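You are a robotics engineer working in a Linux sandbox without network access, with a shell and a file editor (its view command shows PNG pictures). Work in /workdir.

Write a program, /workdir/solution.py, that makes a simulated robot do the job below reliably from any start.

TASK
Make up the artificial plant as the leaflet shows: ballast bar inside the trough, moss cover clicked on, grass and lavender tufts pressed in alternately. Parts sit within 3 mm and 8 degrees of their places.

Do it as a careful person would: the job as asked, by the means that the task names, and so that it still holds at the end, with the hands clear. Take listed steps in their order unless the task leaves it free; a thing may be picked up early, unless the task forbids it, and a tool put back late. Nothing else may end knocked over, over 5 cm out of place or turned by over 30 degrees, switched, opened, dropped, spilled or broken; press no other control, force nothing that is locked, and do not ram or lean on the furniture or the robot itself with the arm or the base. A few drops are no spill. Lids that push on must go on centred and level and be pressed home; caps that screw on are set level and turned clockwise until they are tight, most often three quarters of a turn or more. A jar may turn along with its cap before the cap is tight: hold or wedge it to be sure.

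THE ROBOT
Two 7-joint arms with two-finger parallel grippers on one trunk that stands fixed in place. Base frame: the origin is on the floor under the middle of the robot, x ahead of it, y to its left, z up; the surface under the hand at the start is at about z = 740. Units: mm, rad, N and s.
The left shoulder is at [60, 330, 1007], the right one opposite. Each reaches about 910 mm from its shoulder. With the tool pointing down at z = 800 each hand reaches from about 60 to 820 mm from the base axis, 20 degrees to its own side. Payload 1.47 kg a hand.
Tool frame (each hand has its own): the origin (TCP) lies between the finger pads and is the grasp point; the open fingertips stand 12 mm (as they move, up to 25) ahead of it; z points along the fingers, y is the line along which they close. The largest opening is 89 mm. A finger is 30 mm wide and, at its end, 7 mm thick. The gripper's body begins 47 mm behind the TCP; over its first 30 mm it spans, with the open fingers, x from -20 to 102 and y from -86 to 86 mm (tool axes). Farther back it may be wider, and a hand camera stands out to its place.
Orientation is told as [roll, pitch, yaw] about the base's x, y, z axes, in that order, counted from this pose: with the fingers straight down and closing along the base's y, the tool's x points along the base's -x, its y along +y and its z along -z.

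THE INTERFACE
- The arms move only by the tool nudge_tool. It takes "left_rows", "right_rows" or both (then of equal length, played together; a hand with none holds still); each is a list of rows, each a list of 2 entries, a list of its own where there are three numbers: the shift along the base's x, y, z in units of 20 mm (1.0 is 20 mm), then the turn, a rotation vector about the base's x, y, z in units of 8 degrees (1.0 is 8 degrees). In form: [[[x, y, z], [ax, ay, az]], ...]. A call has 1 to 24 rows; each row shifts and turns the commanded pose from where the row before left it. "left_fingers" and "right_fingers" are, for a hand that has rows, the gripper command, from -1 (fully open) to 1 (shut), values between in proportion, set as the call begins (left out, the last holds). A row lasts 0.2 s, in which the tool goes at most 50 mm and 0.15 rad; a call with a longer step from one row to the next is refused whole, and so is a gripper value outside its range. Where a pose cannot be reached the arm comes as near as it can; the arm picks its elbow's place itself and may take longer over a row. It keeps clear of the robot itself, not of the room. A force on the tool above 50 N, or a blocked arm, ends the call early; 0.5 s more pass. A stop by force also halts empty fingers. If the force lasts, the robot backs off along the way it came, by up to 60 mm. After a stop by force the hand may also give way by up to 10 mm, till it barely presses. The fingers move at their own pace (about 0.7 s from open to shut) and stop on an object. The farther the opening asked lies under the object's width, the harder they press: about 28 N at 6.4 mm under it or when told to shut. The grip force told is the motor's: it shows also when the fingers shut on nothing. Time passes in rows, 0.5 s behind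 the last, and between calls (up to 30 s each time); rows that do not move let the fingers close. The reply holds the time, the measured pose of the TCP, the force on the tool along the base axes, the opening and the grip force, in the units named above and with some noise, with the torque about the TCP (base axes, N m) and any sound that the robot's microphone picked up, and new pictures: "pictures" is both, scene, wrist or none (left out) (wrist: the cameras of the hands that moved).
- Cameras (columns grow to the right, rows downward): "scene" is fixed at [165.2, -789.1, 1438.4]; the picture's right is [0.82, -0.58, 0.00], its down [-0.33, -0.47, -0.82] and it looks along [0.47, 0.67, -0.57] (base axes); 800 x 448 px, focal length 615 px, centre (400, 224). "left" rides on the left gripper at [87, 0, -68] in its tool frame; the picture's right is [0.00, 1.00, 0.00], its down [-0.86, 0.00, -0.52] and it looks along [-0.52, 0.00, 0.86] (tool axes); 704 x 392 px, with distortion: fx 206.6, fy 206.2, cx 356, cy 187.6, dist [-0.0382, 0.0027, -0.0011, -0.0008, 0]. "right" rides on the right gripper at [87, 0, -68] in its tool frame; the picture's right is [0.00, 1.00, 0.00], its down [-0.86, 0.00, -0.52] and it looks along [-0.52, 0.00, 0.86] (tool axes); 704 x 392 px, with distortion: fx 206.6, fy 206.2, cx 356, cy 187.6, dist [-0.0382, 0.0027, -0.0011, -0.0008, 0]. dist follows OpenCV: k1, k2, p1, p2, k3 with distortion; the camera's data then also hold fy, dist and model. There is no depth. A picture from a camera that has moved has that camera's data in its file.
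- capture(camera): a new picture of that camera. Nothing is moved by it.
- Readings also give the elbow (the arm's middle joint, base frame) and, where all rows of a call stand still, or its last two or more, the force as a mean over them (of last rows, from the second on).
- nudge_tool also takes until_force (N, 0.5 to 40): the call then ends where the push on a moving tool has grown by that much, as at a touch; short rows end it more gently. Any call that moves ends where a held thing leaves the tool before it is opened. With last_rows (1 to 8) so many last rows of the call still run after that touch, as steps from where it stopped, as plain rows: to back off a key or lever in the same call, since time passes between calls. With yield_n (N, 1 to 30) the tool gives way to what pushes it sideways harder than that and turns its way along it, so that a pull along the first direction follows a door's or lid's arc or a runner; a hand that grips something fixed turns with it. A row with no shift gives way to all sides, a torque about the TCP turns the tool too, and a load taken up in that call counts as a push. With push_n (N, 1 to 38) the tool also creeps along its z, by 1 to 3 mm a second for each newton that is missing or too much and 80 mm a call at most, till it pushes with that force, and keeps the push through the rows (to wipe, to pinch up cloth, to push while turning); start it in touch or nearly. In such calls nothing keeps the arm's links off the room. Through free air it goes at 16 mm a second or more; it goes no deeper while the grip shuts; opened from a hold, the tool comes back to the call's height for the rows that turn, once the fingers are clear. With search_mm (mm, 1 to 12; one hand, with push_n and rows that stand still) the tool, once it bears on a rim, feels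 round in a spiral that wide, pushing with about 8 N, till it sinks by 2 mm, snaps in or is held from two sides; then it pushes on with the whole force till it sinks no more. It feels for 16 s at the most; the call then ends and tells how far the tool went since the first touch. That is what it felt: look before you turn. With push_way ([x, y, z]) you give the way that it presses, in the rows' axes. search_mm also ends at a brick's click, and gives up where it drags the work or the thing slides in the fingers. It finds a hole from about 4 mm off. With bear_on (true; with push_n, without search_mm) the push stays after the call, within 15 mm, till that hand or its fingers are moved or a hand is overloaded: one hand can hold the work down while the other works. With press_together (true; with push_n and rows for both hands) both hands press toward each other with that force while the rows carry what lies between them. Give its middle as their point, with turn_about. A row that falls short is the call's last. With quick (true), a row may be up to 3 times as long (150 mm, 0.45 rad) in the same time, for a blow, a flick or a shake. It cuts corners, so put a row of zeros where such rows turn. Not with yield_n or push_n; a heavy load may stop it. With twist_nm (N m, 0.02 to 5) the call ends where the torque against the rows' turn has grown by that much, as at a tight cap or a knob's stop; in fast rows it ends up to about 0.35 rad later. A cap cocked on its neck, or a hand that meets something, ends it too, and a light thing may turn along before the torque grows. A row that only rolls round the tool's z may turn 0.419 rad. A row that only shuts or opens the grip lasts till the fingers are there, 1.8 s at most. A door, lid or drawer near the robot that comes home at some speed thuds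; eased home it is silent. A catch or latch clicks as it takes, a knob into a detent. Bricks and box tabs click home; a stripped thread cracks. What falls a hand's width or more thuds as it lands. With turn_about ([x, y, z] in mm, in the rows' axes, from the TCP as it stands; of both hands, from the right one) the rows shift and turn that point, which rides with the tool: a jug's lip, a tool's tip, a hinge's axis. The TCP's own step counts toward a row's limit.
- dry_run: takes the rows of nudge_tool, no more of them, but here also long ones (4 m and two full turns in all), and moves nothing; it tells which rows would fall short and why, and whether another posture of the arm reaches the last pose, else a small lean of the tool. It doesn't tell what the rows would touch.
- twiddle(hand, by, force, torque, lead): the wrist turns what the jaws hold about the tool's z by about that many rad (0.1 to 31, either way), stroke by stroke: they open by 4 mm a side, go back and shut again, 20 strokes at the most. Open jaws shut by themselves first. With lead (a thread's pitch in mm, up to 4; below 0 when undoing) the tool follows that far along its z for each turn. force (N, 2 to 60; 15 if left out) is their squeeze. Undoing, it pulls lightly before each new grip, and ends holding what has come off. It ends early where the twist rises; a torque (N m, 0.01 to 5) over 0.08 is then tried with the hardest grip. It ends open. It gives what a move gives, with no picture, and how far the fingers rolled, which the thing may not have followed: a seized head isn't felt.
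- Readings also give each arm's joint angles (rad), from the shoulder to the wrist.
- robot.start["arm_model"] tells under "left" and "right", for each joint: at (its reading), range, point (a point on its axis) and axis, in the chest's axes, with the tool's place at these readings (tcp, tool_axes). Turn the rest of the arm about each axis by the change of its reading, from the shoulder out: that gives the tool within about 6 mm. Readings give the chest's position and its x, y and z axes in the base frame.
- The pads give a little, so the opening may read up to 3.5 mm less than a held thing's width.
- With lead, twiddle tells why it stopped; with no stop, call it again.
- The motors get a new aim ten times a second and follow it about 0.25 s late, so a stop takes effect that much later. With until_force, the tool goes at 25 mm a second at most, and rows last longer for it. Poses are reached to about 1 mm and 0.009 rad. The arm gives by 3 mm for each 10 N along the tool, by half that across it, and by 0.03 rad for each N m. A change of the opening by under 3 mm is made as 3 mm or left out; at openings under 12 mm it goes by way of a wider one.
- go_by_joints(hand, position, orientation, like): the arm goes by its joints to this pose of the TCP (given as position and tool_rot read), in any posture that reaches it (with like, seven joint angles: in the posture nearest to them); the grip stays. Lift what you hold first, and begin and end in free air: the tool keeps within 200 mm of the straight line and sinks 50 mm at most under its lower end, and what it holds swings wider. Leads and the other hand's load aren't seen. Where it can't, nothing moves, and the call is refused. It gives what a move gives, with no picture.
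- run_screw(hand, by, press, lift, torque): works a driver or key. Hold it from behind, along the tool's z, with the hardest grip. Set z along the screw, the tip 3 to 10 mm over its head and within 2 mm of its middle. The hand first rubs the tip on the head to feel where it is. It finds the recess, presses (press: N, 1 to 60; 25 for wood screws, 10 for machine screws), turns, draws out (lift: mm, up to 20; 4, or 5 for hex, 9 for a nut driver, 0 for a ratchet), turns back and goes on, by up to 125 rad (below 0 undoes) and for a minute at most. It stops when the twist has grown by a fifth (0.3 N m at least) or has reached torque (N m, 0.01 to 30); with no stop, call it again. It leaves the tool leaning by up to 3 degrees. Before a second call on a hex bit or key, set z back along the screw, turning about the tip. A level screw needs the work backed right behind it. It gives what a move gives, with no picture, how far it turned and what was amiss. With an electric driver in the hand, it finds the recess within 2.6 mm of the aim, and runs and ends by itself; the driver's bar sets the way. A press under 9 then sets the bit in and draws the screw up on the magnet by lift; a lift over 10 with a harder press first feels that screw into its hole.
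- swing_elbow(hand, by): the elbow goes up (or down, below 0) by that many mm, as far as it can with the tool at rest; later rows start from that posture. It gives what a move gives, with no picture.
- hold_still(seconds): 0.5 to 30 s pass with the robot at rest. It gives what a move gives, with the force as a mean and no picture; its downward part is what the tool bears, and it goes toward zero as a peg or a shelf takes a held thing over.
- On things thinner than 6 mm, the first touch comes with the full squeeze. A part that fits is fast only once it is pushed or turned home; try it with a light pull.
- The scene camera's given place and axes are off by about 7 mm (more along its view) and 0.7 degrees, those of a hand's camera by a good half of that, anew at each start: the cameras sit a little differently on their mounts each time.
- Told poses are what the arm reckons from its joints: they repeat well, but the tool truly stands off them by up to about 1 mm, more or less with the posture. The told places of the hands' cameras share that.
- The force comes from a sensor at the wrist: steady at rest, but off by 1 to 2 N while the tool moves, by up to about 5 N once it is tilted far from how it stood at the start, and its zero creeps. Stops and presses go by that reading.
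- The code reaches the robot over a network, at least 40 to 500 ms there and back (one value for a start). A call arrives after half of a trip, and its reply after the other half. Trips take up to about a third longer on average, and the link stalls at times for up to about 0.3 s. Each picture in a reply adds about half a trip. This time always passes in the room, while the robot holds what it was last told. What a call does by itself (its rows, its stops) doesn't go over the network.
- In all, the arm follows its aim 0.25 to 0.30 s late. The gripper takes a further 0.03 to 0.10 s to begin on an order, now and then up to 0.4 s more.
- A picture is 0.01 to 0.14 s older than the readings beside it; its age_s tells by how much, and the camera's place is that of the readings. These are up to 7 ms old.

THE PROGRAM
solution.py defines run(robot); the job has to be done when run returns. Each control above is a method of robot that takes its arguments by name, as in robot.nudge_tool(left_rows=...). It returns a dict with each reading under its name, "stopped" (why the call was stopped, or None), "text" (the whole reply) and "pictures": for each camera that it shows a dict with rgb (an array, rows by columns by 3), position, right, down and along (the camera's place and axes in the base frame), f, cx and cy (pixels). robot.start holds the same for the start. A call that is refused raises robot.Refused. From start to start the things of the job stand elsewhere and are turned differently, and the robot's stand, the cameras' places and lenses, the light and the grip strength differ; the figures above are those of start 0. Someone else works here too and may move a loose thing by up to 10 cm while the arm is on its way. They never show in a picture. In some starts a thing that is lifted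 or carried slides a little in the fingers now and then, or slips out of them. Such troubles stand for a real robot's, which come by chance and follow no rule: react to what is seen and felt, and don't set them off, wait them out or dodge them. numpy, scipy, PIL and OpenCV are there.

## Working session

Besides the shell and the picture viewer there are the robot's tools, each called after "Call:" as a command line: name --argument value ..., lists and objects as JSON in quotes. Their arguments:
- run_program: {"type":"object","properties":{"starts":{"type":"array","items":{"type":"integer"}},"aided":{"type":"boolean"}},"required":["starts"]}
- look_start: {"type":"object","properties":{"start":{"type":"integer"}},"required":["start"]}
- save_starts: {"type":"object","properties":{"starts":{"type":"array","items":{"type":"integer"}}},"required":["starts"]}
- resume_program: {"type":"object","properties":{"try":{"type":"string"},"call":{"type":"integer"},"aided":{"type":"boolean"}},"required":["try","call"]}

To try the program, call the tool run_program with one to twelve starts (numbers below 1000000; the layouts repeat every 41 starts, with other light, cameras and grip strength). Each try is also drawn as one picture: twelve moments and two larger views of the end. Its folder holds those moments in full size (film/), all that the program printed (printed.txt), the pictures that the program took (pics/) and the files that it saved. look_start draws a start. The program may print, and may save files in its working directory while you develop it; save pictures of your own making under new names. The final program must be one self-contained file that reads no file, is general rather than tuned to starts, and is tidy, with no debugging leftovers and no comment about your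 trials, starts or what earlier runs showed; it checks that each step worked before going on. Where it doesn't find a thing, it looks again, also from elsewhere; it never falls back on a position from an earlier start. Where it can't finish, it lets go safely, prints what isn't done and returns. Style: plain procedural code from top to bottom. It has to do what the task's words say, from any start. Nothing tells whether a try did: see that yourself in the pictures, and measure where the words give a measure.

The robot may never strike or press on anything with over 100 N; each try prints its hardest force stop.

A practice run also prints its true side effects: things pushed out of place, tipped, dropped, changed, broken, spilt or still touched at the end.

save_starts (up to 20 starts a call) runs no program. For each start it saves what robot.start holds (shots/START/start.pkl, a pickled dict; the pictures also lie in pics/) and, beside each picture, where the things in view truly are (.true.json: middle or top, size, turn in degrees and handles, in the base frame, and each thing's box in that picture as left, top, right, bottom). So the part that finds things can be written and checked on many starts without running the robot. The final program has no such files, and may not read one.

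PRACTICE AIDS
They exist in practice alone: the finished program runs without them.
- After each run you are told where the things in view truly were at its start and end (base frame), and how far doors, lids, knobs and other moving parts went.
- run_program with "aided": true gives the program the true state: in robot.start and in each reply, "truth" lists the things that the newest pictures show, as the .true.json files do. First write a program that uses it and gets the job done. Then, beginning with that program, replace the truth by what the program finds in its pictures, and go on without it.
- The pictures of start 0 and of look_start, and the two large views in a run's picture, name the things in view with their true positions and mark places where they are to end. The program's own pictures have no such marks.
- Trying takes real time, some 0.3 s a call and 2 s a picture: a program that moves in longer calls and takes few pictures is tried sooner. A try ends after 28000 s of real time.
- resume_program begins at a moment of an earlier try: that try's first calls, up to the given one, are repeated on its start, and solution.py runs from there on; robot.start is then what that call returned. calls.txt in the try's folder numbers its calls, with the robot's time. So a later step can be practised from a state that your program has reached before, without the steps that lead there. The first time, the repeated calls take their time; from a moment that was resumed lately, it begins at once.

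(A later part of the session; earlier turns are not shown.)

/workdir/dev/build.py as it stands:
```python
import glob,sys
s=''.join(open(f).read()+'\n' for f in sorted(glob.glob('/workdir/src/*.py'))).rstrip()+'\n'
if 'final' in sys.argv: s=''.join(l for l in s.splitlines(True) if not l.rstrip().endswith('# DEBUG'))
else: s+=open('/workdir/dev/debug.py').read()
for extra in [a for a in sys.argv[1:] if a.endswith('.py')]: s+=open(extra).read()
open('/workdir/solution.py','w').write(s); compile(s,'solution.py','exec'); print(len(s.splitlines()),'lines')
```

View /workdir/dev/a.png

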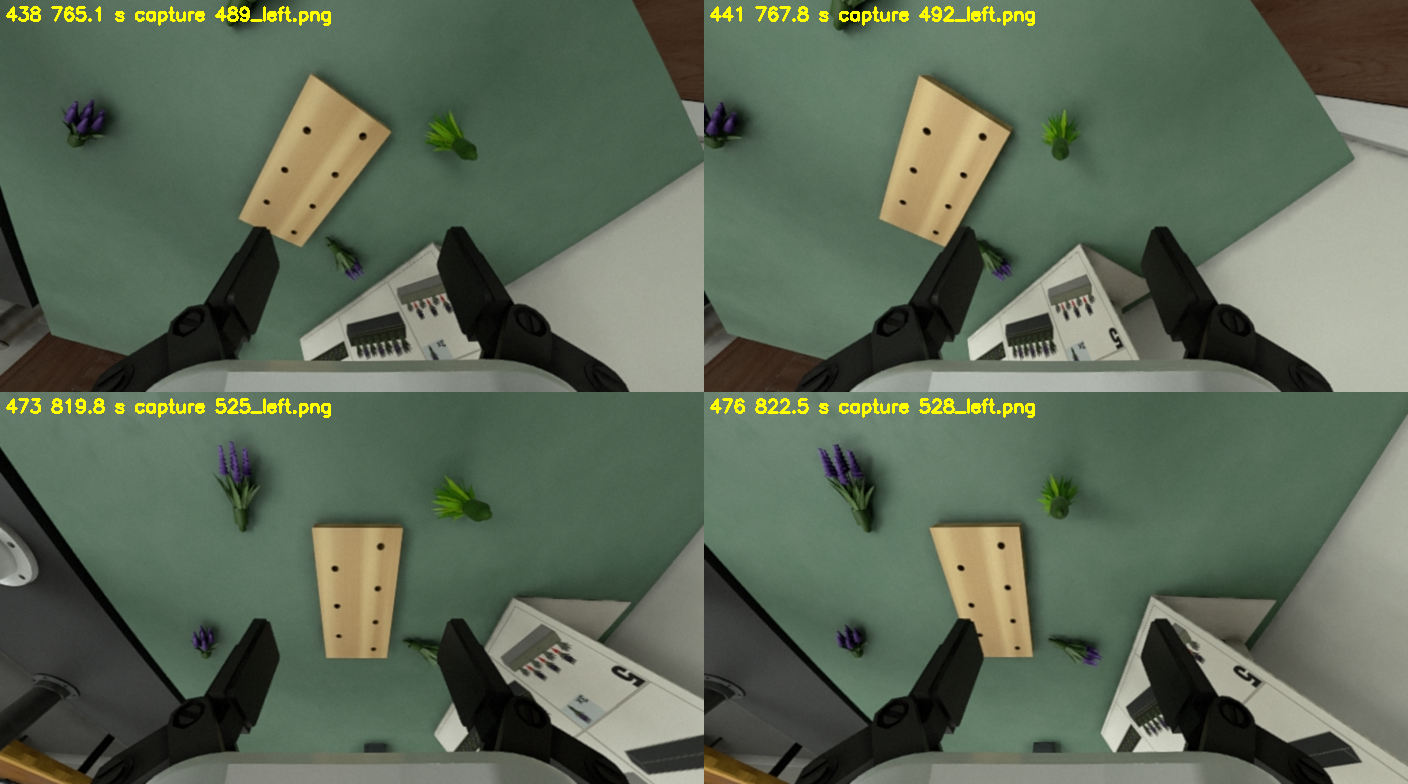

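```bash
cd /workdir && ls && ls src dev | head -100 && wc -l src/*.py && ls -d runs/* 2>/dev/null | tail -5
```

```text
dev
pics
runs
shots
solution.py
src
start0
dev:
a.png
b.png
base.py
build.py
cam.py
cand_043.py
col.py
collect.py
data.py
debug.py
drops.py
ed.py
good_031.py
good_033.py
judge.py
kin.py
lib.py
m_left.png
m_scene.png
mkresume.py
mont.py
pics.py
runviews.py
show.py
stress.py
t_box.py
t_cal.py
t_end.py
t_exam.py
t_exam2.py
t_exam3.py
t_exam4.py
t_head.py
t_insp.py
t_meet.py
t_off.py
t_off2.py
t_peg.py
t_prop.py
t_ring.py
t_riv.py
t_slide.py
t_sweep.py
t_tuft.py
t_tuft2.py
t_wall.py
truth.py
x_bar.py
x_drop.py
x_head.py
x_nosnap.py
x_off.py
x_res.py
x_search.py
x_sweep.py
x_tip.py

src:
a_head.py
b_arm.py
c_see.py
d_rings.py
e_tufts.py
f_room.py
g_survey.py
h_grip.py
i_parts.py
j_plant.py
k_run.py
   82 src/a_head.py
  179 src/b_arm.py
  286 src/c_see.py
   48 src/d_rings.py
  259 src/e_tufts.py
  139 src/f_room.py
  101 src/g_survey.py
  166 src/h_grip.py
  240 src/i_parts.py
  439 src/j_plant.py
   82 src/k_run.py
 2021 total
runs/043_start194
runs/043_start195
runs/043_start196
runs/043_start197
runs/043_start198
```

```bash
cd /workdir && python3 dev/build.py final && cp solution.py dev/cand_044.py && sed -n 1,620p solution.py
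```

```text
1996 lines
"""Makes up the artificial plant: ballast bar into the trough, moss cover clicked on, then
four grass tufts and three lavender tufts pressed into alternate sockets.

A lying tuft is taken up by its collar with one hand and passed to the other, which holds it
by the head and presses it in from above. Lengths are in mm and angles in rad, in the base frame.
"""
import itertools

import cv2
import numpy as np
from scipy import ndimage
from scipy.optimize import least_squares
from scipy.spatial.distance import cdist
from scipy.spatial.transform import Rotation

HANDS = ("left", "right")
SIDE = {"left": 1.0, "right": -1.0}
OTHER = {"left": "right", "right": "left"}
DEG = np.pi / 180
UP = np.array([0.0, 0.0, 1.0])
DOWN_POSE = np.diag([-1.0, 1.0, -1.0])
ELBOW_UP = np.array([0.0, 0.1, 0.0, 1.9, 0.0, 1.1, 0.0])
TABLE = 740.0
OPEN = 88.8

state = {}


class Setback(Exception):
    """A step did not work out; the hands are freed, the table is looked over and it is tried again."""


# ---------------------------------------------------------------- geometry

def unit(v):
    v = np.asarray(v, float)
    return v / np.linalg.norm(v, axis=-1, keepdims=True)


def turn(vector):
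    return cv2.Rodrigues(np.asarray(vector, float))[0]


def turn_of(matrix):
    return Rotation.from_matrix(matrix).as_rotvec()


def level(angle):
    return np.array([np.cos(angle), np.sin(angle), 0.0])


def bearing(v):
    return np.arctan2(v[1], v[0])


def wrap(angle, period=2 * np.pi):
    return (angle + period / 2) % period - period / 2


def at_height(point, z):
    return np.array([point[0], point[1], z], float)


def frame(z, x):
    """Axes with the given z, and with x as near as possible to the given x."""
    z = unit(z)
    x = unit(x - z * np.dot(x, z))
    return np.column_stack([x, np.cross(z, x), z])


def swing(a, b):
    """Rotation vector of the shortest turn from direction a to direction b."""
    axis = np.cross(a, b)
    size = np.linalg.norm(axis)
    return axis * np.arctan2(size, np.dot(a, b)) / size if size > 1e-9 else np.zeros(3)


def hand_down(heading, pitch=0.0, roll=0.0):
    """Fingers down, camera towards the heading; pitch swings the fingertips towards the camera."""
    return frame(-UP, level(heading)) @ turn([0, pitch, 0]) @ turn([roll, 0, 0])



# ---------------------------------------------------------------- the arms

def shoulder(hand):
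    return state["chest"] + state["arms"][hand]["point"][1]


def forward(hand, joints):
    """Tool position, tool axes, and each joint's point and axis at these joint angles."""
    model = state["arms"][hand]
    spin, shift, points, axes = np.eye(3), state["chest"], [], []
    for point, axis, angle in zip(model["point"], model["axis"], joints - model["at"]):
        points.append(spin @ point + shift)
        axes.append(spin @ axis)
        spin = spin @ turn(axis * angle)
        shift = points[-1] - spin @ point
    return spin @ model["tcp"] + shift, spin @ model["tool_axes"].T, np.array(points), np.array(axes)


def inverse(hand, position, axes, seed=None):
    """Joint angles (the last one not wrapped) for a pose, or None where it is out of reach."""
    limits = state["arms"][hand]["range"][:6]
    joints = ELBOW_UP.copy() if seed is None else np.array(seed, float)
    for count in range(30):
        tcp, now, points, spins = forward(hand, joints)
        error = np.r_[(position - tcp) / 300, turn_of(axes @ now.T)]
        if np.linalg.norm(error) < 0.003 and (seed is not None or count > 5):
            return joints
        jacobian = np.vstack([np.cross(spins, tcp - points).T / 300, spins.T])
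        back = jacobian.T @ np.linalg.inv(jacobian @ jacobian.T + 0.001 * np.eye(6))
        step = back @ error
        if seed is None and count < 12:
            step -= 0.5 * joints[2] * (np.eye(7) - back @ jacobian)[:, 2]
        joints += step / max(1.0, np.abs(step).max() / 0.5)
        joints[:6] = np.clip(joints[:6], limits[:, 0], limits[:, 1])
    return None


def stretch(hand, position, axes):
    """About how far the wrist is from the shoulder at this pose; the arm is straight at 644."""
    reach = position - 247 * axes[:, 2] - shoulder(hand)
    along = reach @ axes[:, 2]
    return np.hypot(along, np.sqrt(reach @ reach - along ** 2) - 76)


def reachable(hand, position, axes, limit=634):
    if not 300 < stretch(hand, position, axes) < limit:
        return False
    joints = inverse(hand, position, axes)
    return joints is not None and abs(wrap(joints[6])) < 2.88


def pose(hand):
    reading = state["reading"]
    tilt = Rotation.from_euler("xyz", reading[hand + "_tool_rot"]).as_matrix()
    return np.array(reading[hand + "_position"], float), tilt @ DOWN_POSE


def gap(hand):
    return state["reading"][hand + "_finger_gap"]


def take_in(reply):
    state["reading"] = reply
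    state["heard"] += [line for line in reply["text"].splitlines() if line.startswith("heard")]
    return reply


def holds(hand):
    held, stopped = state["held"][hand], state["reading"]["stopped"] or ""
    return bool(held) and gap(hand) > 0.42 * held["width"] and "left the tool" not in stopped


def check_hold(hand):
    held = state["held"][hand]
    if held and not holds(hand):
        state["held"][hand] = None
        raise Setback(f"the {held['kind']} slipped out of the {hand} hand")


def play(hand, poses, opening=None, rest=0, **options):
    """Runs the hand through the poses, one a row. Tells whether it got through them all."""
    position, axes = state["aim"][hand]
    rows = []
    for next_position, next_axes in poses:
        rows.append([((next_position - position) / 20).tolist(),
                     (turn_of(next_axes @ axes.T) / (8 * DEG)).tolist()])
        position, axes = next_position, next_axes
    rows += [[[0, 0, 0], [0, 0, 0]]] * rest
    if opening is not None:
        options[hand + "_fingers"] = float(np.clip(1 - 2 * opening / OPEN, -1, 1))
    for first in range(0, len(rows), 24):
        reply = take_in(state["robot"].nudge_tool(**{hand + "_rows": rows[first:first + 24]}, **options))
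        if reply["stopped"]:
            state["aim"][hand] = pose(hand)
            for holder in HANDS:
                check_hold(holder)
            return False
    state["aim"][hand] = position, axes
    return True


def line(start, end, step, whole_turns=0):
    """Evenly spaced poses on the straight way between two poses."""
    (p0, r0), (p1, r1) = start, end
    lean = swing(r0[:, 2], r1[:, 2])
    twist = turn_of((turn(lean) @ r0).T @ r1)[2] + 2 * np.pi * whole_turns
    angle = np.hypot(np.linalg.norm(lean), twist)
    count = int(np.ceil(max(np.linalg.norm(p1 - p0) / step, angle / 0.14) - 1e-6))
    return [(p0 + (p1 - p0) * t, turn(lean * t) @ r0 @ turn([0, 0, twist * t]))
            for t in np.arange(1, count + 1) / count]


def route(hand, start, end, step=45):
    """The straight way between two poses, with the wrist turning the way round that its last joint allows."""
    poses = line(start, end, step) or [end]
    if np.linalg.norm(turn_of(end[1] @ start[1].T)) > 0.5:
        joints = np.array(state["reading"][hand + "_joint angles"], float)
        for on_the_way in [start] + poses:
            found = inverse(hand, *on_the_way, seed=joints)
            joints = joints if found is None else found
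        if abs(joints[6]) > np.pi:
            _, now, _, spins = forward(hand, joints)
            poses = line(start, end, step, -np.sign(joints[6] * (spins[6] @ now[:, 2])))
    return poses


def move(hand, position, axes=None, step=45, **options):
    start = state["aim"][hand]
    end = np.array(position, float), start[1] if axes is None else axes
    return play(hand, route(hand, start, end, step), **options)


def nudge(hand, shift, step=45, **options):
    return move(hand, state["aim"][hand][0] + shift, step=step, **options)


def set_fingers(hand, opening):
    play(hand, [], opening=opening, rest=5)
    return gap(hand)


def force_at_rest(hand):
    play(hand, [], rest=3)
    return np.array(state["reading"][hand + "_ft_force"], float)


def arrived(hand):
    """Tells whether the hand is where it was sent; if it is not, later moves start where it is."""
    (position, axes), (aim, aim_axes) = pose(hand), state["aim"][hand]
    if np.linalg.norm(position - aim) < 3.5 and np.linalg.norm(turn_of(axes @ aim_axes.T)) < 0.035:
        return True
    state["aim"][hand] = position, axes
    return False


def by_joints(hand, position, axes):
    """Goes to a pose in free air with the elbow up, whatever posture the arm is in."""
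    joints = inverse(hand, position, axes)
    if joints is None:
        return False
    joints[6] = wrap(joints[6])
    angles = Rotation.from_matrix(axes @ DOWN_POSE).as_euler("xyz")
    try:
        take_in(state["robot"].go_by_joints(hand=hand, position=position.tolist(),
                                            orientation=angles.tolist(), like=joints.tolist()))
    except state["robot"].Refused:
        return False
    state["aim"][hand] = position, axes
    return arrived(hand)


def overhead(hand, position, axes, height):
    """The point over a position at that height, drawn in towards the shoulder as reach demands."""
    point = at_height(position, max(height, position[2]))
    inward = unit(at_height(shoulder(hand) - point, 0))
    while stretch(hand, point, axes) > 636:
        point = point + 3 * inward
    return point


# ---------------------------------------------------------------- pictures

# A colour is (log red/green, log blue/green, log green), each counted from the table's own.
# It belongs to a class where every row (three weights and an offset) comes out above zero.
COLOURS = {
    "table": [(25, 0, 0, 2), (-25, 0, 0, 2), (0, 18, 0, 2), (0, -18, 0, 2)],
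    "slate": [(7, 7, 0, -0.95), (0, 20, 0, 0), (-12, 12, -2.4, 0.4), (0, -12, 0, 4.8)],
    "shade": [(0, 0, -3, -3.15), (0, 12, 0, 1), (0, -12, 0, 4.8)],
    "bar": [(10, 0, 0, -1), (0, 20, 0, 1.4), (12, -12, 2.4, -0.2)],
    "cover": [(20, 0, 0, -0.8), (-25, 0, 0, 6.3), (3, -5, 0, -1)],
    "margin": [(10, 0, 0, -1), (0, 20, 0, 1.4), (0, 0, 5, 0.5)],
    "rack": [(7, 0, 0, -1.5), (0, -15, 0, 0.3)],
    "green": [(-20, 0, 0, 1.5), (0, -7, 0, -1)],
    "blade": [(-20, 0, 0, 1.5), (0, -4, 0, -2.2)],
    "bloom": [(10, 0, 0, -1.5), (0, 8, 0, -2.6)],
}
MIXTURES = {"trough": ("slate", "shade"), "filled": ("slate", "bar"), "planter": ("trough", "cover", "lavender"),
            "grass": ("green",), "lavender": ("green", "bloom")}
OWN_FINGERS = np.array([(0, 392), (110, 290), (205, 222), (250, 207), (304, 207), (296, 310), (416, 310),
                        (408, 207), (462, 207), (507, 222), (602, 290), (704, 392)])


def study(hand, picture):
    """Turns a hand camera's picture into a view: its place, its lens and its colours."""
    light = np.log(cv2.GaussianBlur(picture["rgb"].astype(np.float32), (0, 0), 0.7) + 6)
    view = {"hand": hand, "eye": np.array(picture["position"], float),
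            "axes": np.array([picture["right"], picture["down"], picture["along"]], float).T,
            "lens": (picture["f"], picture["fy"], picture["cx"], picture["cy"], *picture["dist"]),
            "tint": np.dstack([light[..., 0] - light[..., 1], light[..., 2] - light[..., 1], light[..., 1]]),
            "hidden": cv2.fillPoly(np.zeros(light.shape[:2], np.uint8), [OWN_FINGERS], 1), "classes": {}}
    if hand not in state["table"]:
        rows, columns, seen = pixels(view, ground(np.array([550.0, 0.0]), (200, 450), TABLE, 10))
        state["table"][hand] = np.median(view["tint"][rows[seen], columns[seen]], axis=0)
    view["tint"] -= state["table"][hand]
    return view


def snapshot(hand):
    play(hand, [], rest=1)
    state["aim"][hand] = pose(hand)
    return study(hand, state["robot"].capture(camera=hand)["pictures"][hand])


def look(hand, past_load=True):
    """A view in which the leaflet's pictures, and unless told otherwise what the hand holds, count as hidden."""
    view = snapshot(hand)
    if "leaflet" in state["things"]:
        blot(view, body(state["things"]["leaflet"]))
    if past_load and state["held"][hand]:
        blot(view, body(absolute(state["held"][hand], *pose(hand))), 5)
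    return view


def camera(view, extra=0):
    """The camera's place and axes, corrected for how it really sits on its mount."""
    mount = state["mount"][view["hand"]] + extra
    return view["eye"] + view["axes"] @ mount[:3], view["axes"] @ turn(mount[3:])


def project(view, points, extra=0):
    """Where the points are in the picture, as column and row."""
    eye, axes = camera(view, extra)
    fx, fy, cx, cy, k1, k2, p1, p2, k3 = view["lens"]
    local = (points - eye) @ axes
    depth = np.maximum(local[..., 2], 1.0)
    x, y = local[..., 0] / depth, local[..., 1] / depth
    r = np.minimum(x * x + y * y, 6)
    scale = 1 + r * (k1 + r * (k2 + r * k3))
    return np.stack([cx + fx * (x * scale + 2 * p1 * x * y + p2 * (r + 2 * x * x)),
                     cy + fy * (y * scale + 2 * p2 * x * y + p1 * (r + 2 * y * y))], axis=-1)


def pixels(view, points):
    """Row and column of each point, and whether the view shows that place."""
    height, width = view["hidden"].shape
    spot = np.rint(project(view, points)).astype(int)
    rows, columns = spot[..., 1].clip(0, height - 1), spot[..., 0].clip(0, width - 1)
    return rows, columns, (rows == spot[..., 1]) & (columns == spot[..., 0]) & (view["hidden"][rows, columns] == 0)


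def sample(image, spots):
    return ndimage.map_coordinates(image, [spots[..., 1], spots[..., 0]], order=1, mode="nearest")


def likeness(view, colour):
    """From -1 to 1 for each pixel: how well it fits a class of colour."""
    if colour in MIXTURES:
        return np.max([likeness(view, part) for part in MIXTURES[colour]], axis=0)
    if colour not in view["classes"]:
        tests = np.array(COLOURS[colour], np.float32)
        view["classes"][colour] = (view["tint"] @ tests[:, :3].T + tests[:, 3]).min(axis=2).clip(-1, 1)
    return view["classes"][colour]


def blot(view, points, margin=2):
    """Marks what these points cover in the view as hidden."""
    eye, axes = camera(view)
    points = points[unit(points - eye) @ axes[:, 2] > 0.4]
    if len(points):
        hull = cv2.convexHull(np.rint(project(view, points)).astype(np.int32))
        cv2.fillConvexPoly(view["hidden"], hull, 1)
        cv2.polylines(view["hidden"], [hull], True, 1, 2 * margin + 1)


def without(views, things, margin=2):
    """Copies of the views in which these things count as hidden."""
    views = [dict(view, hidden=view["hidden"].copy()) for view in views]
    for view, thing in itertools.product(views, things):
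        blot(view, body(thing), margin)
    return views


def ground(middle, half, z, step):
    x, y = (middle[k] + np.arange(-half[k], half[k] + step / 2, step) for k in (0, 1))
    return np.stack(np.broadcast_arrays(x[:, None], y[None, :], float(z)), axis=-1)


def evidence(views, colour, points):
    """How well each point fits a class of colour, as a mean over the views that show it."""
    total, count = np.zeros((2, *points.shape[:-1]))
    for view in views:
        rows, columns, seen = pixels(view, points)
        total += likeness(view, colour)[rows, columns] * seen
        count += seen
    return total / np.maximum(count, 1)


# ---------------------------------------------------------------- finding the box-shaped things

# A thing has a kind, an origin and axes whose x runs along it. The origin of a box is the middle
# of its top, that of a tuft the tip of its peg. The planter is the trough with its cover on; the
# margin is the white strip at the foot of the leaflet.
SIZE = {"trough": (292, 58, 50), "bar": (200, 30, 28), "cover": (292, 58, 9.5), "planter": (292, 58, 59.5),
        "rack": (210, 96, 17), "margin": (420, 24, 5), "leaflet": (440, 305, 40)}
TOP = {"trough": 790.0, "bar": 768.0, "cover": 757.0, "planter": 799.5, "rack": 757.0, "margin": 745.0}
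WORK_MIDDLE, WORK_HALF = np.array([580.0, 0.0]), (380, 720)


def on(thing, local):
    return thing["origin"] + np.asarray(local, float) @ thing["axes"].T


def within(thing, points):
    return (points - thing["origin"]) @ thing["axes"]


def shifted(thing, change):
    """The thing after a shift and a turn along and about its own axes."""
    return dict(thing, origin=on(thing, change[:3]), axes=thing["axes"] @ turn(change[3:]))


def lattice(spans, spacing):
    ticks = [np.linspace(low, high, 2 + int((high - low) / spacing)) for low, high in spans]
    return np.stack(np.meshgrid(*ticks), axis=-1).reshape(-1, 3)


def body(thing):
    """Points all over a thing, a tuft's leaves included."""
    if thing["kind"] in KINDS:
        return on(thing, [(s, r * np.cos(a), r * np.sin(a)) for a in np.arange(8) * np.pi / 4
                          for s, r in ((0, 4), (12, 8), (32, 9), (55, 22), (80, 23), (92, 12))])
    length, width, depth = SIZE[thing["kind"]]
    return on(thing, lattice([(-length / 2, length / 2), (-width / 2, width / 2), (-depth, 0)], 30))


def apart(a, b):
    """How far the ends of one place of a box are from those of another, either way round."""
    ends = [(-SIZE[a["kind"]][0] / 2, 0, 0), (SIZE[a["kind"]][0] / 2, 0, 0)]
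    return min(np.linalg.norm((on(a, ends) - on(b, order))[:, :2], axis=1).max() for order in (ends, ends[::-1]))


def spot_boxes(kind, views, middle, half, z):
    """The best few matches for a rectangle of this kind's size and colour at a height."""
    step, (length, width, _) = 4, SIZE[kind]
    points = ground(middle, half, z, step)
    plan = evidence(views, "filled" if kind == "trough" else kind, points).astype(np.float32)
    offsets = ground((0, 0), [step * (length // 2 // step + 8)] * 2, 0, step)
    turns, matches, found = [frame(UP, level(heading)) for heading in np.arange(0, 180, 3) * DEG], [], []
    for axes in turns:
        beyond = (np.abs(offsets @ axes)[..., :2] - (length / 2, width / 2)).max(axis=2)
        inside, around = np.clip(0.5 - beyond / step, 0, 1), (beyond > 6) & (beyond < 22)
        matches.append(cv2.filter2D(plan, -1, np.float32(inside / inside.sum() - around / around.sum()),
                                    borderType=cv2.BORDER_CONSTANT))
    matches = np.array(matches)
    while len(found) < 3 and matches.max() > 0.8:
        k, i, j = np.unravel_index(matches.argmax(), matches.shape)
        found.append({"kind": kind, "origin": points[i, j], "axes": turns[k]})
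        matches[:, np.linalg.norm(points - points[i, j], axis=2) < length / 2] = 0
    return found


def box_outline(thing, eye):
    """Points on the edges that bound the box as seen from the eye, and the way outward from each."""
    half = np.array(SIZE[thing["kind"]]) / 2
    middle = np.array([0, 0, -half[2]])
    sight = within(thing, eye) - middle
    points, outward = [], []
    for along, a, b in ((0, 1, 2), (1, 2, 0), (2, 0, 1)):
        for side_a, side_b in ((-1, -1), (-1, 1), (1, -1), (1, 1)):
            if (side_a * sight[a] > half[a]) != (side_b * sight[b] > half[b]):
                run = np.arange(3 - half[along], half[along] - 2, 5 if along == 0 else 1.5)
                edge = np.zeros((len(run), 3))
                edge[:, along], edge[:, a], edge[:, b] = run, side_a * half[a], side_b * half[b]
                normal = unit(np.cross(np.eye(3)[along], edge[0] - sight))
                points.append(edge + middle)
                outward.append(np.tile(normal * np.sign(normal @ edge[0]), (len(run), 1)))
    return np.vstack(points), np.vstack(outward)


def fit_box(box, views, colour, leeway, blurs=(4, 2, 1, 0.7)):
    """Moves a box till its outline lies on the border of its colour in all the views.

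    leeway tells how far it may be off along and about its own axes. The result carries the share
    of its outline that was found, as "fit".
    """
    leeway = np.array(leeway, float)
    free, change = leeway > 0, np.zeros(6)
    for blur in blurs:
        now, edges, shown, found = shifted(box, change), [], 0, 0
        for view in views:
            eye = camera(view)[0]
            local, outward = box_outline(now, eye)
            pixel = np.linalg.norm(on(now, local) - eye, axis=1)[:, None] / view["lens"][0]
            doubt = 0 if state["mount"][view["hand"]].any() else 3
            reach = outward * (pixel * (1.5 + blur) + doubt)
            inner, outer = (pixels(view, on(now, local + side * reach)) for side in (-1, 1))
            image, seen = likeness(view, colour), inner[2] & outer[2]
            clear = seen & (image[inner[:2]] > 0) & (image[outer[:2]] < 0)
            shown, found = shown + seen.sum(), found + clear.sum()
            edges.append((view, cv2.GaussianBlur(image, (0, 0), blur), local[clear if blur < 2 else seen]))

        def misfit(values):
            change[free] = values * leeway[free]
            moved = shifted(box, change)
            return np.concatenate([sample(image, project(view, on(moved, local))) for view, image, local in edges]
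                                  + [0.5 * values])

        misfit(least_squares(misfit, change[free] / leeway[free], loss="soft_l1", f_scale=0.4, max_nfev=25).x)
    return dict(shifted(box, change), fit=found / max(shown, 40))


def askew(box):
    """Tells whether a box lies on something else than the table."""
    return body(box)[:, 2].max() > TOP[box["kind"]] + 7


def find_box(kind, views, middle=WORK_MIDDLE, half=WORK_HALF):
    """Finds a box in a patch of the table, and keeps its ends the way round they were.

    The bar and the cover may have fallen, so they are also looked for on top of other things,
    once the right camera is known well enough to tell heights.
    """
    before, found = state["things"].get(kind), [(0.45, None)]
    loose = kind in ("bar", "cover") and state["mount"]["right"].any()
    for lift in (0, 20, 45) if loose else (0,):
        boxes = spot_boxes(kind, views, middle, half, TOP[kind] + lift)
        if before and not loose:
            boxes.insert(1, before)
        for rank, box in enumerate(boxes):
            if before and box["axes"][:, 0] @ before["axes"][:, 0] < 0:
                box["axes"] = box["axes"] @ turn(np.pi * UP)
            if not lift:
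                clear = without(views, planted(planter=box)) if kind == "planter" else views
                flat = fit_box(box, clear, kind, (10, 10, 0, 0, 0, 0.1))
                if flat["fit"] > 0.9:
                    return flat
                found.append((flat["fit"] - 0.1 * rank * (box is not before), flat))
            if loose:
                free = fit_box(box, views, kind, (10, 10, 15, 0.1, 0.15, 0.1), (6, 4, 2, 1, 0.7))
                if askew(free) and body(free)[:, 2].min() > TABLE - 8:
                    found.append((free["fit"] - 0.1 * rank - 0.12, free))
    return max(found, key=lambda option: option[0])[1]


def find_leaflet(views):
    """The leaflet as a slab that leans back from the line on which it stands, or None."""
    strips = spot_boxes("margin", views, np.array([820.0, 0.0]), (200, 560), TOP["margin"])
    if not strips:
        return None
    strip = strips[0]
    back = strip["axes"][:, 1] * np.sign(strip["axes"][0, 1])
    middle = at_height(strip["origin"] - 14 * back, TABLE) + 148 * (0.89 * UP + 0.45 * back)
    return {"kind": "leaflet", "origin": middle, "axes": frame(0.45 * UP - 0.89 * back, strip["axes"][:, 0])}


# ---------------------------------------------------------------- sockets and camera mounts

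SOCKETS = np.array([(39.0 * k, 0.0, 0.0) for k in range(-3, 4)])
MOUNT_LEEWAY = np.array([5, 5, 5, 0.01, 0.01, 0.01])


def find_rings(view, cover):
    """The numbers of the open sockets that the view shows, and the pixel of each one's pale ring."""
    step = 0.5
    patch, core = ground((0, 0), (24, 24), 0, step), ground((0, 0), (11, 11), 0, step)
    radius, sector = np.linalg.norm(core, axis=2), np.arctan2(core[..., 1], core[..., 0]) // (np.pi / 3)
    ring, moss = (radius > 5) & (radius < 8), (radius > 8) & (radius <= 11)
    numbers, spots = [], []
    for number, socket in enumerate(SOCKETS):
        light = np.exp(sample(view["tint"][..., 2], project(view, on(cover, socket + patch))))
        match = cv2.matchTemplate(light, np.float32(ring / ring.sum() - moss / moss.sum()), cv2.TM_CCORR)
        i, j = np.add(np.unravel_index(match[1:-1, 1:-1].argmax(), np.subtract(match.shape, 2)), 1)
        window = light[i:i + len(core), j:j + len(core)]
        contrast = min(window[ring & (sector == k)].mean() / window[moss & (sector == k)].mean() for k in range(-3, 3))
        if contrast < 1.3 or match[i, j] < match.max():
            continue
        fine = [(b - a) / (4 * top - 2 * a - 2 * b) for a, top, b in (match[i - 1:i + 2, j], match[i, j - 1:j + 2])]
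        middle = socket + patch[i + len(core) // 2, j + len(core) // 2] + step * np.r_[fine, 0]
        if pixels(view, on(cover, middle + core))[2].all():
            numbers.append(number)
            spots.append(project(view, on(cover, middle)))
    return numbers, np.reshape(spots, (-1, 2))


def fit_rings(cover, views, leeway, with_mount=False):
    """Moves the cover, and if asked the camera on its mount, till the rings are where they are seen.

    The result carries the numbers of the "rings", their mean "error" in pixels and the change of "mount".
    """
    sightings = [(view, *find_rings(view, cover)) for view in views]
    count = sum(len(numbers) for _, numbers, _ in sightings)
    scale = np.r_[leeway, MOUNT_LEEWAY * with_mount]

    def misfit(values):
        moved = shifted(cover, (values * scale)[:6])
        return np.concatenate([(project(view, on(moved, SOCKETS[numbers]), (values * scale)[6:]) - spots).ravel()
                               for view, numbers, spots in sightings] + [0.5 * values])

    best = least_squares(misfit, np.zeros(12), loss="soft_l1")
    error = np.sqrt(np.sum(best.fun[:2 * count] ** 2) / max(count, 1))
    rings = [number for _, numbers, _ in sightings for number in numbers]
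    return dict(shifted(cover, (best.x * scale)[:6]), rings=rings, error=error, mount=(best.x * scale)[6:])


# ---------------------------------------------------------------- finding the tufts

# PROFILE gives a tuft's radius by the distance from its tip. LYING and STANDING are the slopes to try,
# in degrees. The lists after them are points of its side view: so far from its tip, so far off its axis.
KINDS = ("grass", "lavender")
PROFILE = ([0, 3, 11.9, 12, 34.5, 62, 70, 80, 90], [1.5, 3.5, 3.5, 7, 7, 16, 16, 13, 4])
LYING_SLOPE, SEATED = 10.6 * DEG, 12.5
LYING, STANDING = (10.6, 10.6, 10.6, 10.6, -15, 28), (89, -89)
COLLAR = [(3, 0), (8, 0)] + [(s, t) for s in (15, 20, 25, 30) for t in (-4, 0, 4)]
STEMS = [(s, t * (s - 18) / 4.5) for s in (37, 43, 49, 55) for t in (-1, 0, 1)]
HEAD = [(s, t) for s in (67, 73, 79) for t in (-9, -3, 3, 9)]
BESIDE = [(s, side * t) for side in (-1, 1) for s, t in (
    (-6, 2), (2, 8), (7, 8), (15, 11), (20, 11), (25, 11), (30, 11), (40, 17), (52, 24), (66, 26), (80, 26), (97, 7))]


def tuft_at(kind, tip, direction):
    return {"kind": kind, "origin": np.array(tip, float),
            "axes": np.roll(frame(direction, np.cross(UP, direction) + (1e-6, 0, 0)), 1, axis=1)}


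def along(tuft, distance):
    return tuft["origin"] + np.multiply.outer(distance, tuft["axes"][:, 0])
```

```bash
cd /workdir && cat dev/mkresume.py; cat dev/build.py; cat dev/judge.py; tail -40 runs/043_start194/notes.txt; tail -5 runs/043_start194/printed.txt
```

```text
import pickle,sys,numpy as np
st=pickle.load(open(f'/workdir/runs/{sys.argv[1]}/state.pkl','rb')); st['planted']=set(st['planted'])
open('/workdir/dev/x_res.py','w').write(f'''
def keep(*a, **k): pass
def true_tuft(*a): return None
def first(number):
    if not state["attempt"]: raise Setback("resume")
    plant(number)
def run(robot):
    begin(robot)
    state.update(pickle.loads({pickle.dumps(st)!r}))
    state.update(surveys=2)
    number = unfinished()[0]
    print(number, persist(first, number), state["loose"], state["planted"])
    state["setback"] = None
    persist(check_row); persist(free_hands)
''')
import glob,sys
s=''.join(open(f).read()+'\n' for f in sorted(glob.glob('/workdir/src/*.py'))).rstrip()+'\n'
if 'final' in sys.argv: s=''.join(l for l in s.splitlines(True) if not l.rstrip().endswith('# DEBUG'))
else: s+=open('/workdir/dev/debug.py').read()
for extra in [a for a in sys.argv[1:] if a.endswith('.py')]: s+=open(extra).read()
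open('/workdir/solution.py','w').write(s); compile(s,'solution.py','exec'); print(len(s.splitlines()),'lines')
import sys,glob,re
for d in sorted(glob.glob(f'/workdir/runs/{sys.argv[1]}_*')):
    p=open(d+'/printed.txt').read().strip().splitlines()
    print(d.split('/')[-1], len(open(d+'/calls.txt').readlines()), '|', ' '.join(l.replace('Setback: ','') for l in p)[:600])
2397 survey <leaflet [820.5  37.2 871.7] h87.0> <planter [ 603.3 -379.8  799.5] h91.1> <rack [550.  244.8 757. ] h90.0> <g [641.8 385.3 785.2] h88 s-84 q0.30> <g [ 605.7 -496.7  832. ] h0 s90 q0.00> <l [ 604.9 -457.7  832. ] h0 s90 q0.00> <g [ 604.1 -418.8  832. ] h0 s90 q0.00> <l [ 603.3 -379.8  832. ] h0 s90 q0.00> <g [ 602.6 -340.8  832. ] h0 s90 q0.00> <l [ 601.8 -301.8  832. ] h0 s90 q0.00>
2397 STEP plant (6,) 5
2405 check 0 True 1.00
2405 check 1 True 0.73
2405 check 2 True 0.92
2405 check 3 True 0.93
2405 check 4 True 1.00
2405 check 5 True 0.82
2405 check 6 False -1.00
2405 chosen <g [641.8 385.3 785.2] h88 s-84 q0.30> left True 11.25 34
2417 rivals ('<g [637.2 382.7 785.5] h114 s-83 q0.39>', array([0.34])) ('<g [660.6 373.  751.7] h160 s9 q0.07>', array([0.48]))
2417 Setback: the grass tuft is not where it was
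2446 box <planter [ 605.6 -382.4  799.5] h90.7> 0.96
2446 box <rack [549.6 245.  757. ] h90.0> 1.00
2446 rivals ('<g [629.5 378.5 785.4] h11 s-82 q0.25>', array([0.06])) ('<g [640.2 397.  752. ] h-96 s10 q-0.07>', array([0.06]))
2446 survey <leaflet [820.5  33.2 871.7] h87.0> <planter [ 605.5 -380.5  799.5] h90.7> <rack [549.6 245.  757. ] h90.0> <g [629.5 378.5 785.4] h11 s-82 q0.25> <g [ 607.  -497.4  832. ] h0 s90 q0.00> <l [ 606.5 -458.5  832. ] h0 s90 q0.00> <g [ 606.  -419.5  832. ] h0 s90 q0.00> <l [ 605.5 -380.5  832. ] h0 s90 q0.00> <g [ 605.  -341.5  832. ] h0 s90 q0.00> <l [ 604.5 -302.5  832. ] h0 s90 q0.00>
2446 STEP plant (6,) 6
2454 check 0 True 0.98
2454 check 1 True 0.70
2454 check 2 True 0.96
2454 check 3 True 0.93
2454 check 4 True 1.00
2454 check 5 True 0.80
2454 check 6 False -1.00
2454 chosen <g [629.5 378.5 785.4] h11 s-82 q0.25> left True 11.25 34
2464 rivals ('<g [639.1 380.5 785.1] h127 s-85 q0.39>', array([0.37])) ('<g [659.8 373.5 751.9] h157 s10 q0.09>', array([0.5]))
2464 Setback: the grass tuft is not where it was
2495 box <planter [ 605.  -381.7  799.5] h90.6> 0.97
2495 box <rack [549.8 246.  757. ] h89.9> 0.99
2495 rivals ('<g [640.8 382.5 785.2] h-29 s-84 q0.29>', array([0.19])) ('<g [639.3 399.9 751.9] h-92 s11 q0.11>', array([0.14]))
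2495 survey <leaflet [824.5  37.2 871.7] h87.0> <planter [ 603.7 -380.2  799.5] h90.8> <rack [549.8 246.  757. ] h89.9> <g [640.8 382.5 785.2] h-29 s-84 q0.29> <g [ 605.3 -497.2  832. ] h0 s90 q0.00> <l [ 604.8 -458.2  832. ] h0 s90 q0.00> <g [ 604.2 -419.2  832. ] h0 s90 q0.00> <l [ 603.7 -380.2  832. ] h0 s90 q0.00> <g [ 603.2 -341.2  832. ] h0 s90 q0.00> <l [ 602.6 -302.2  832. ] h0 s90 q0.00>
2495 STEP check_row () 0
2504 check 0 True 1.00
2504 check 1 True 0.68
2504 check 2 True 0.94
2504 check 3 True 0.93
2504 check 4 True 1.00
2504 check 5 True 0.71
2504 check 6 False -1.00
2504 STEP free_hands () 0
Setback: the grass tuft is not where it was.
Setback: the grass tuft is not where it was.
Setback: the grass tuft is not where it was.
Setback: the grass tuft is not where it was.
Not done: the grass tuft of socket 7.
```

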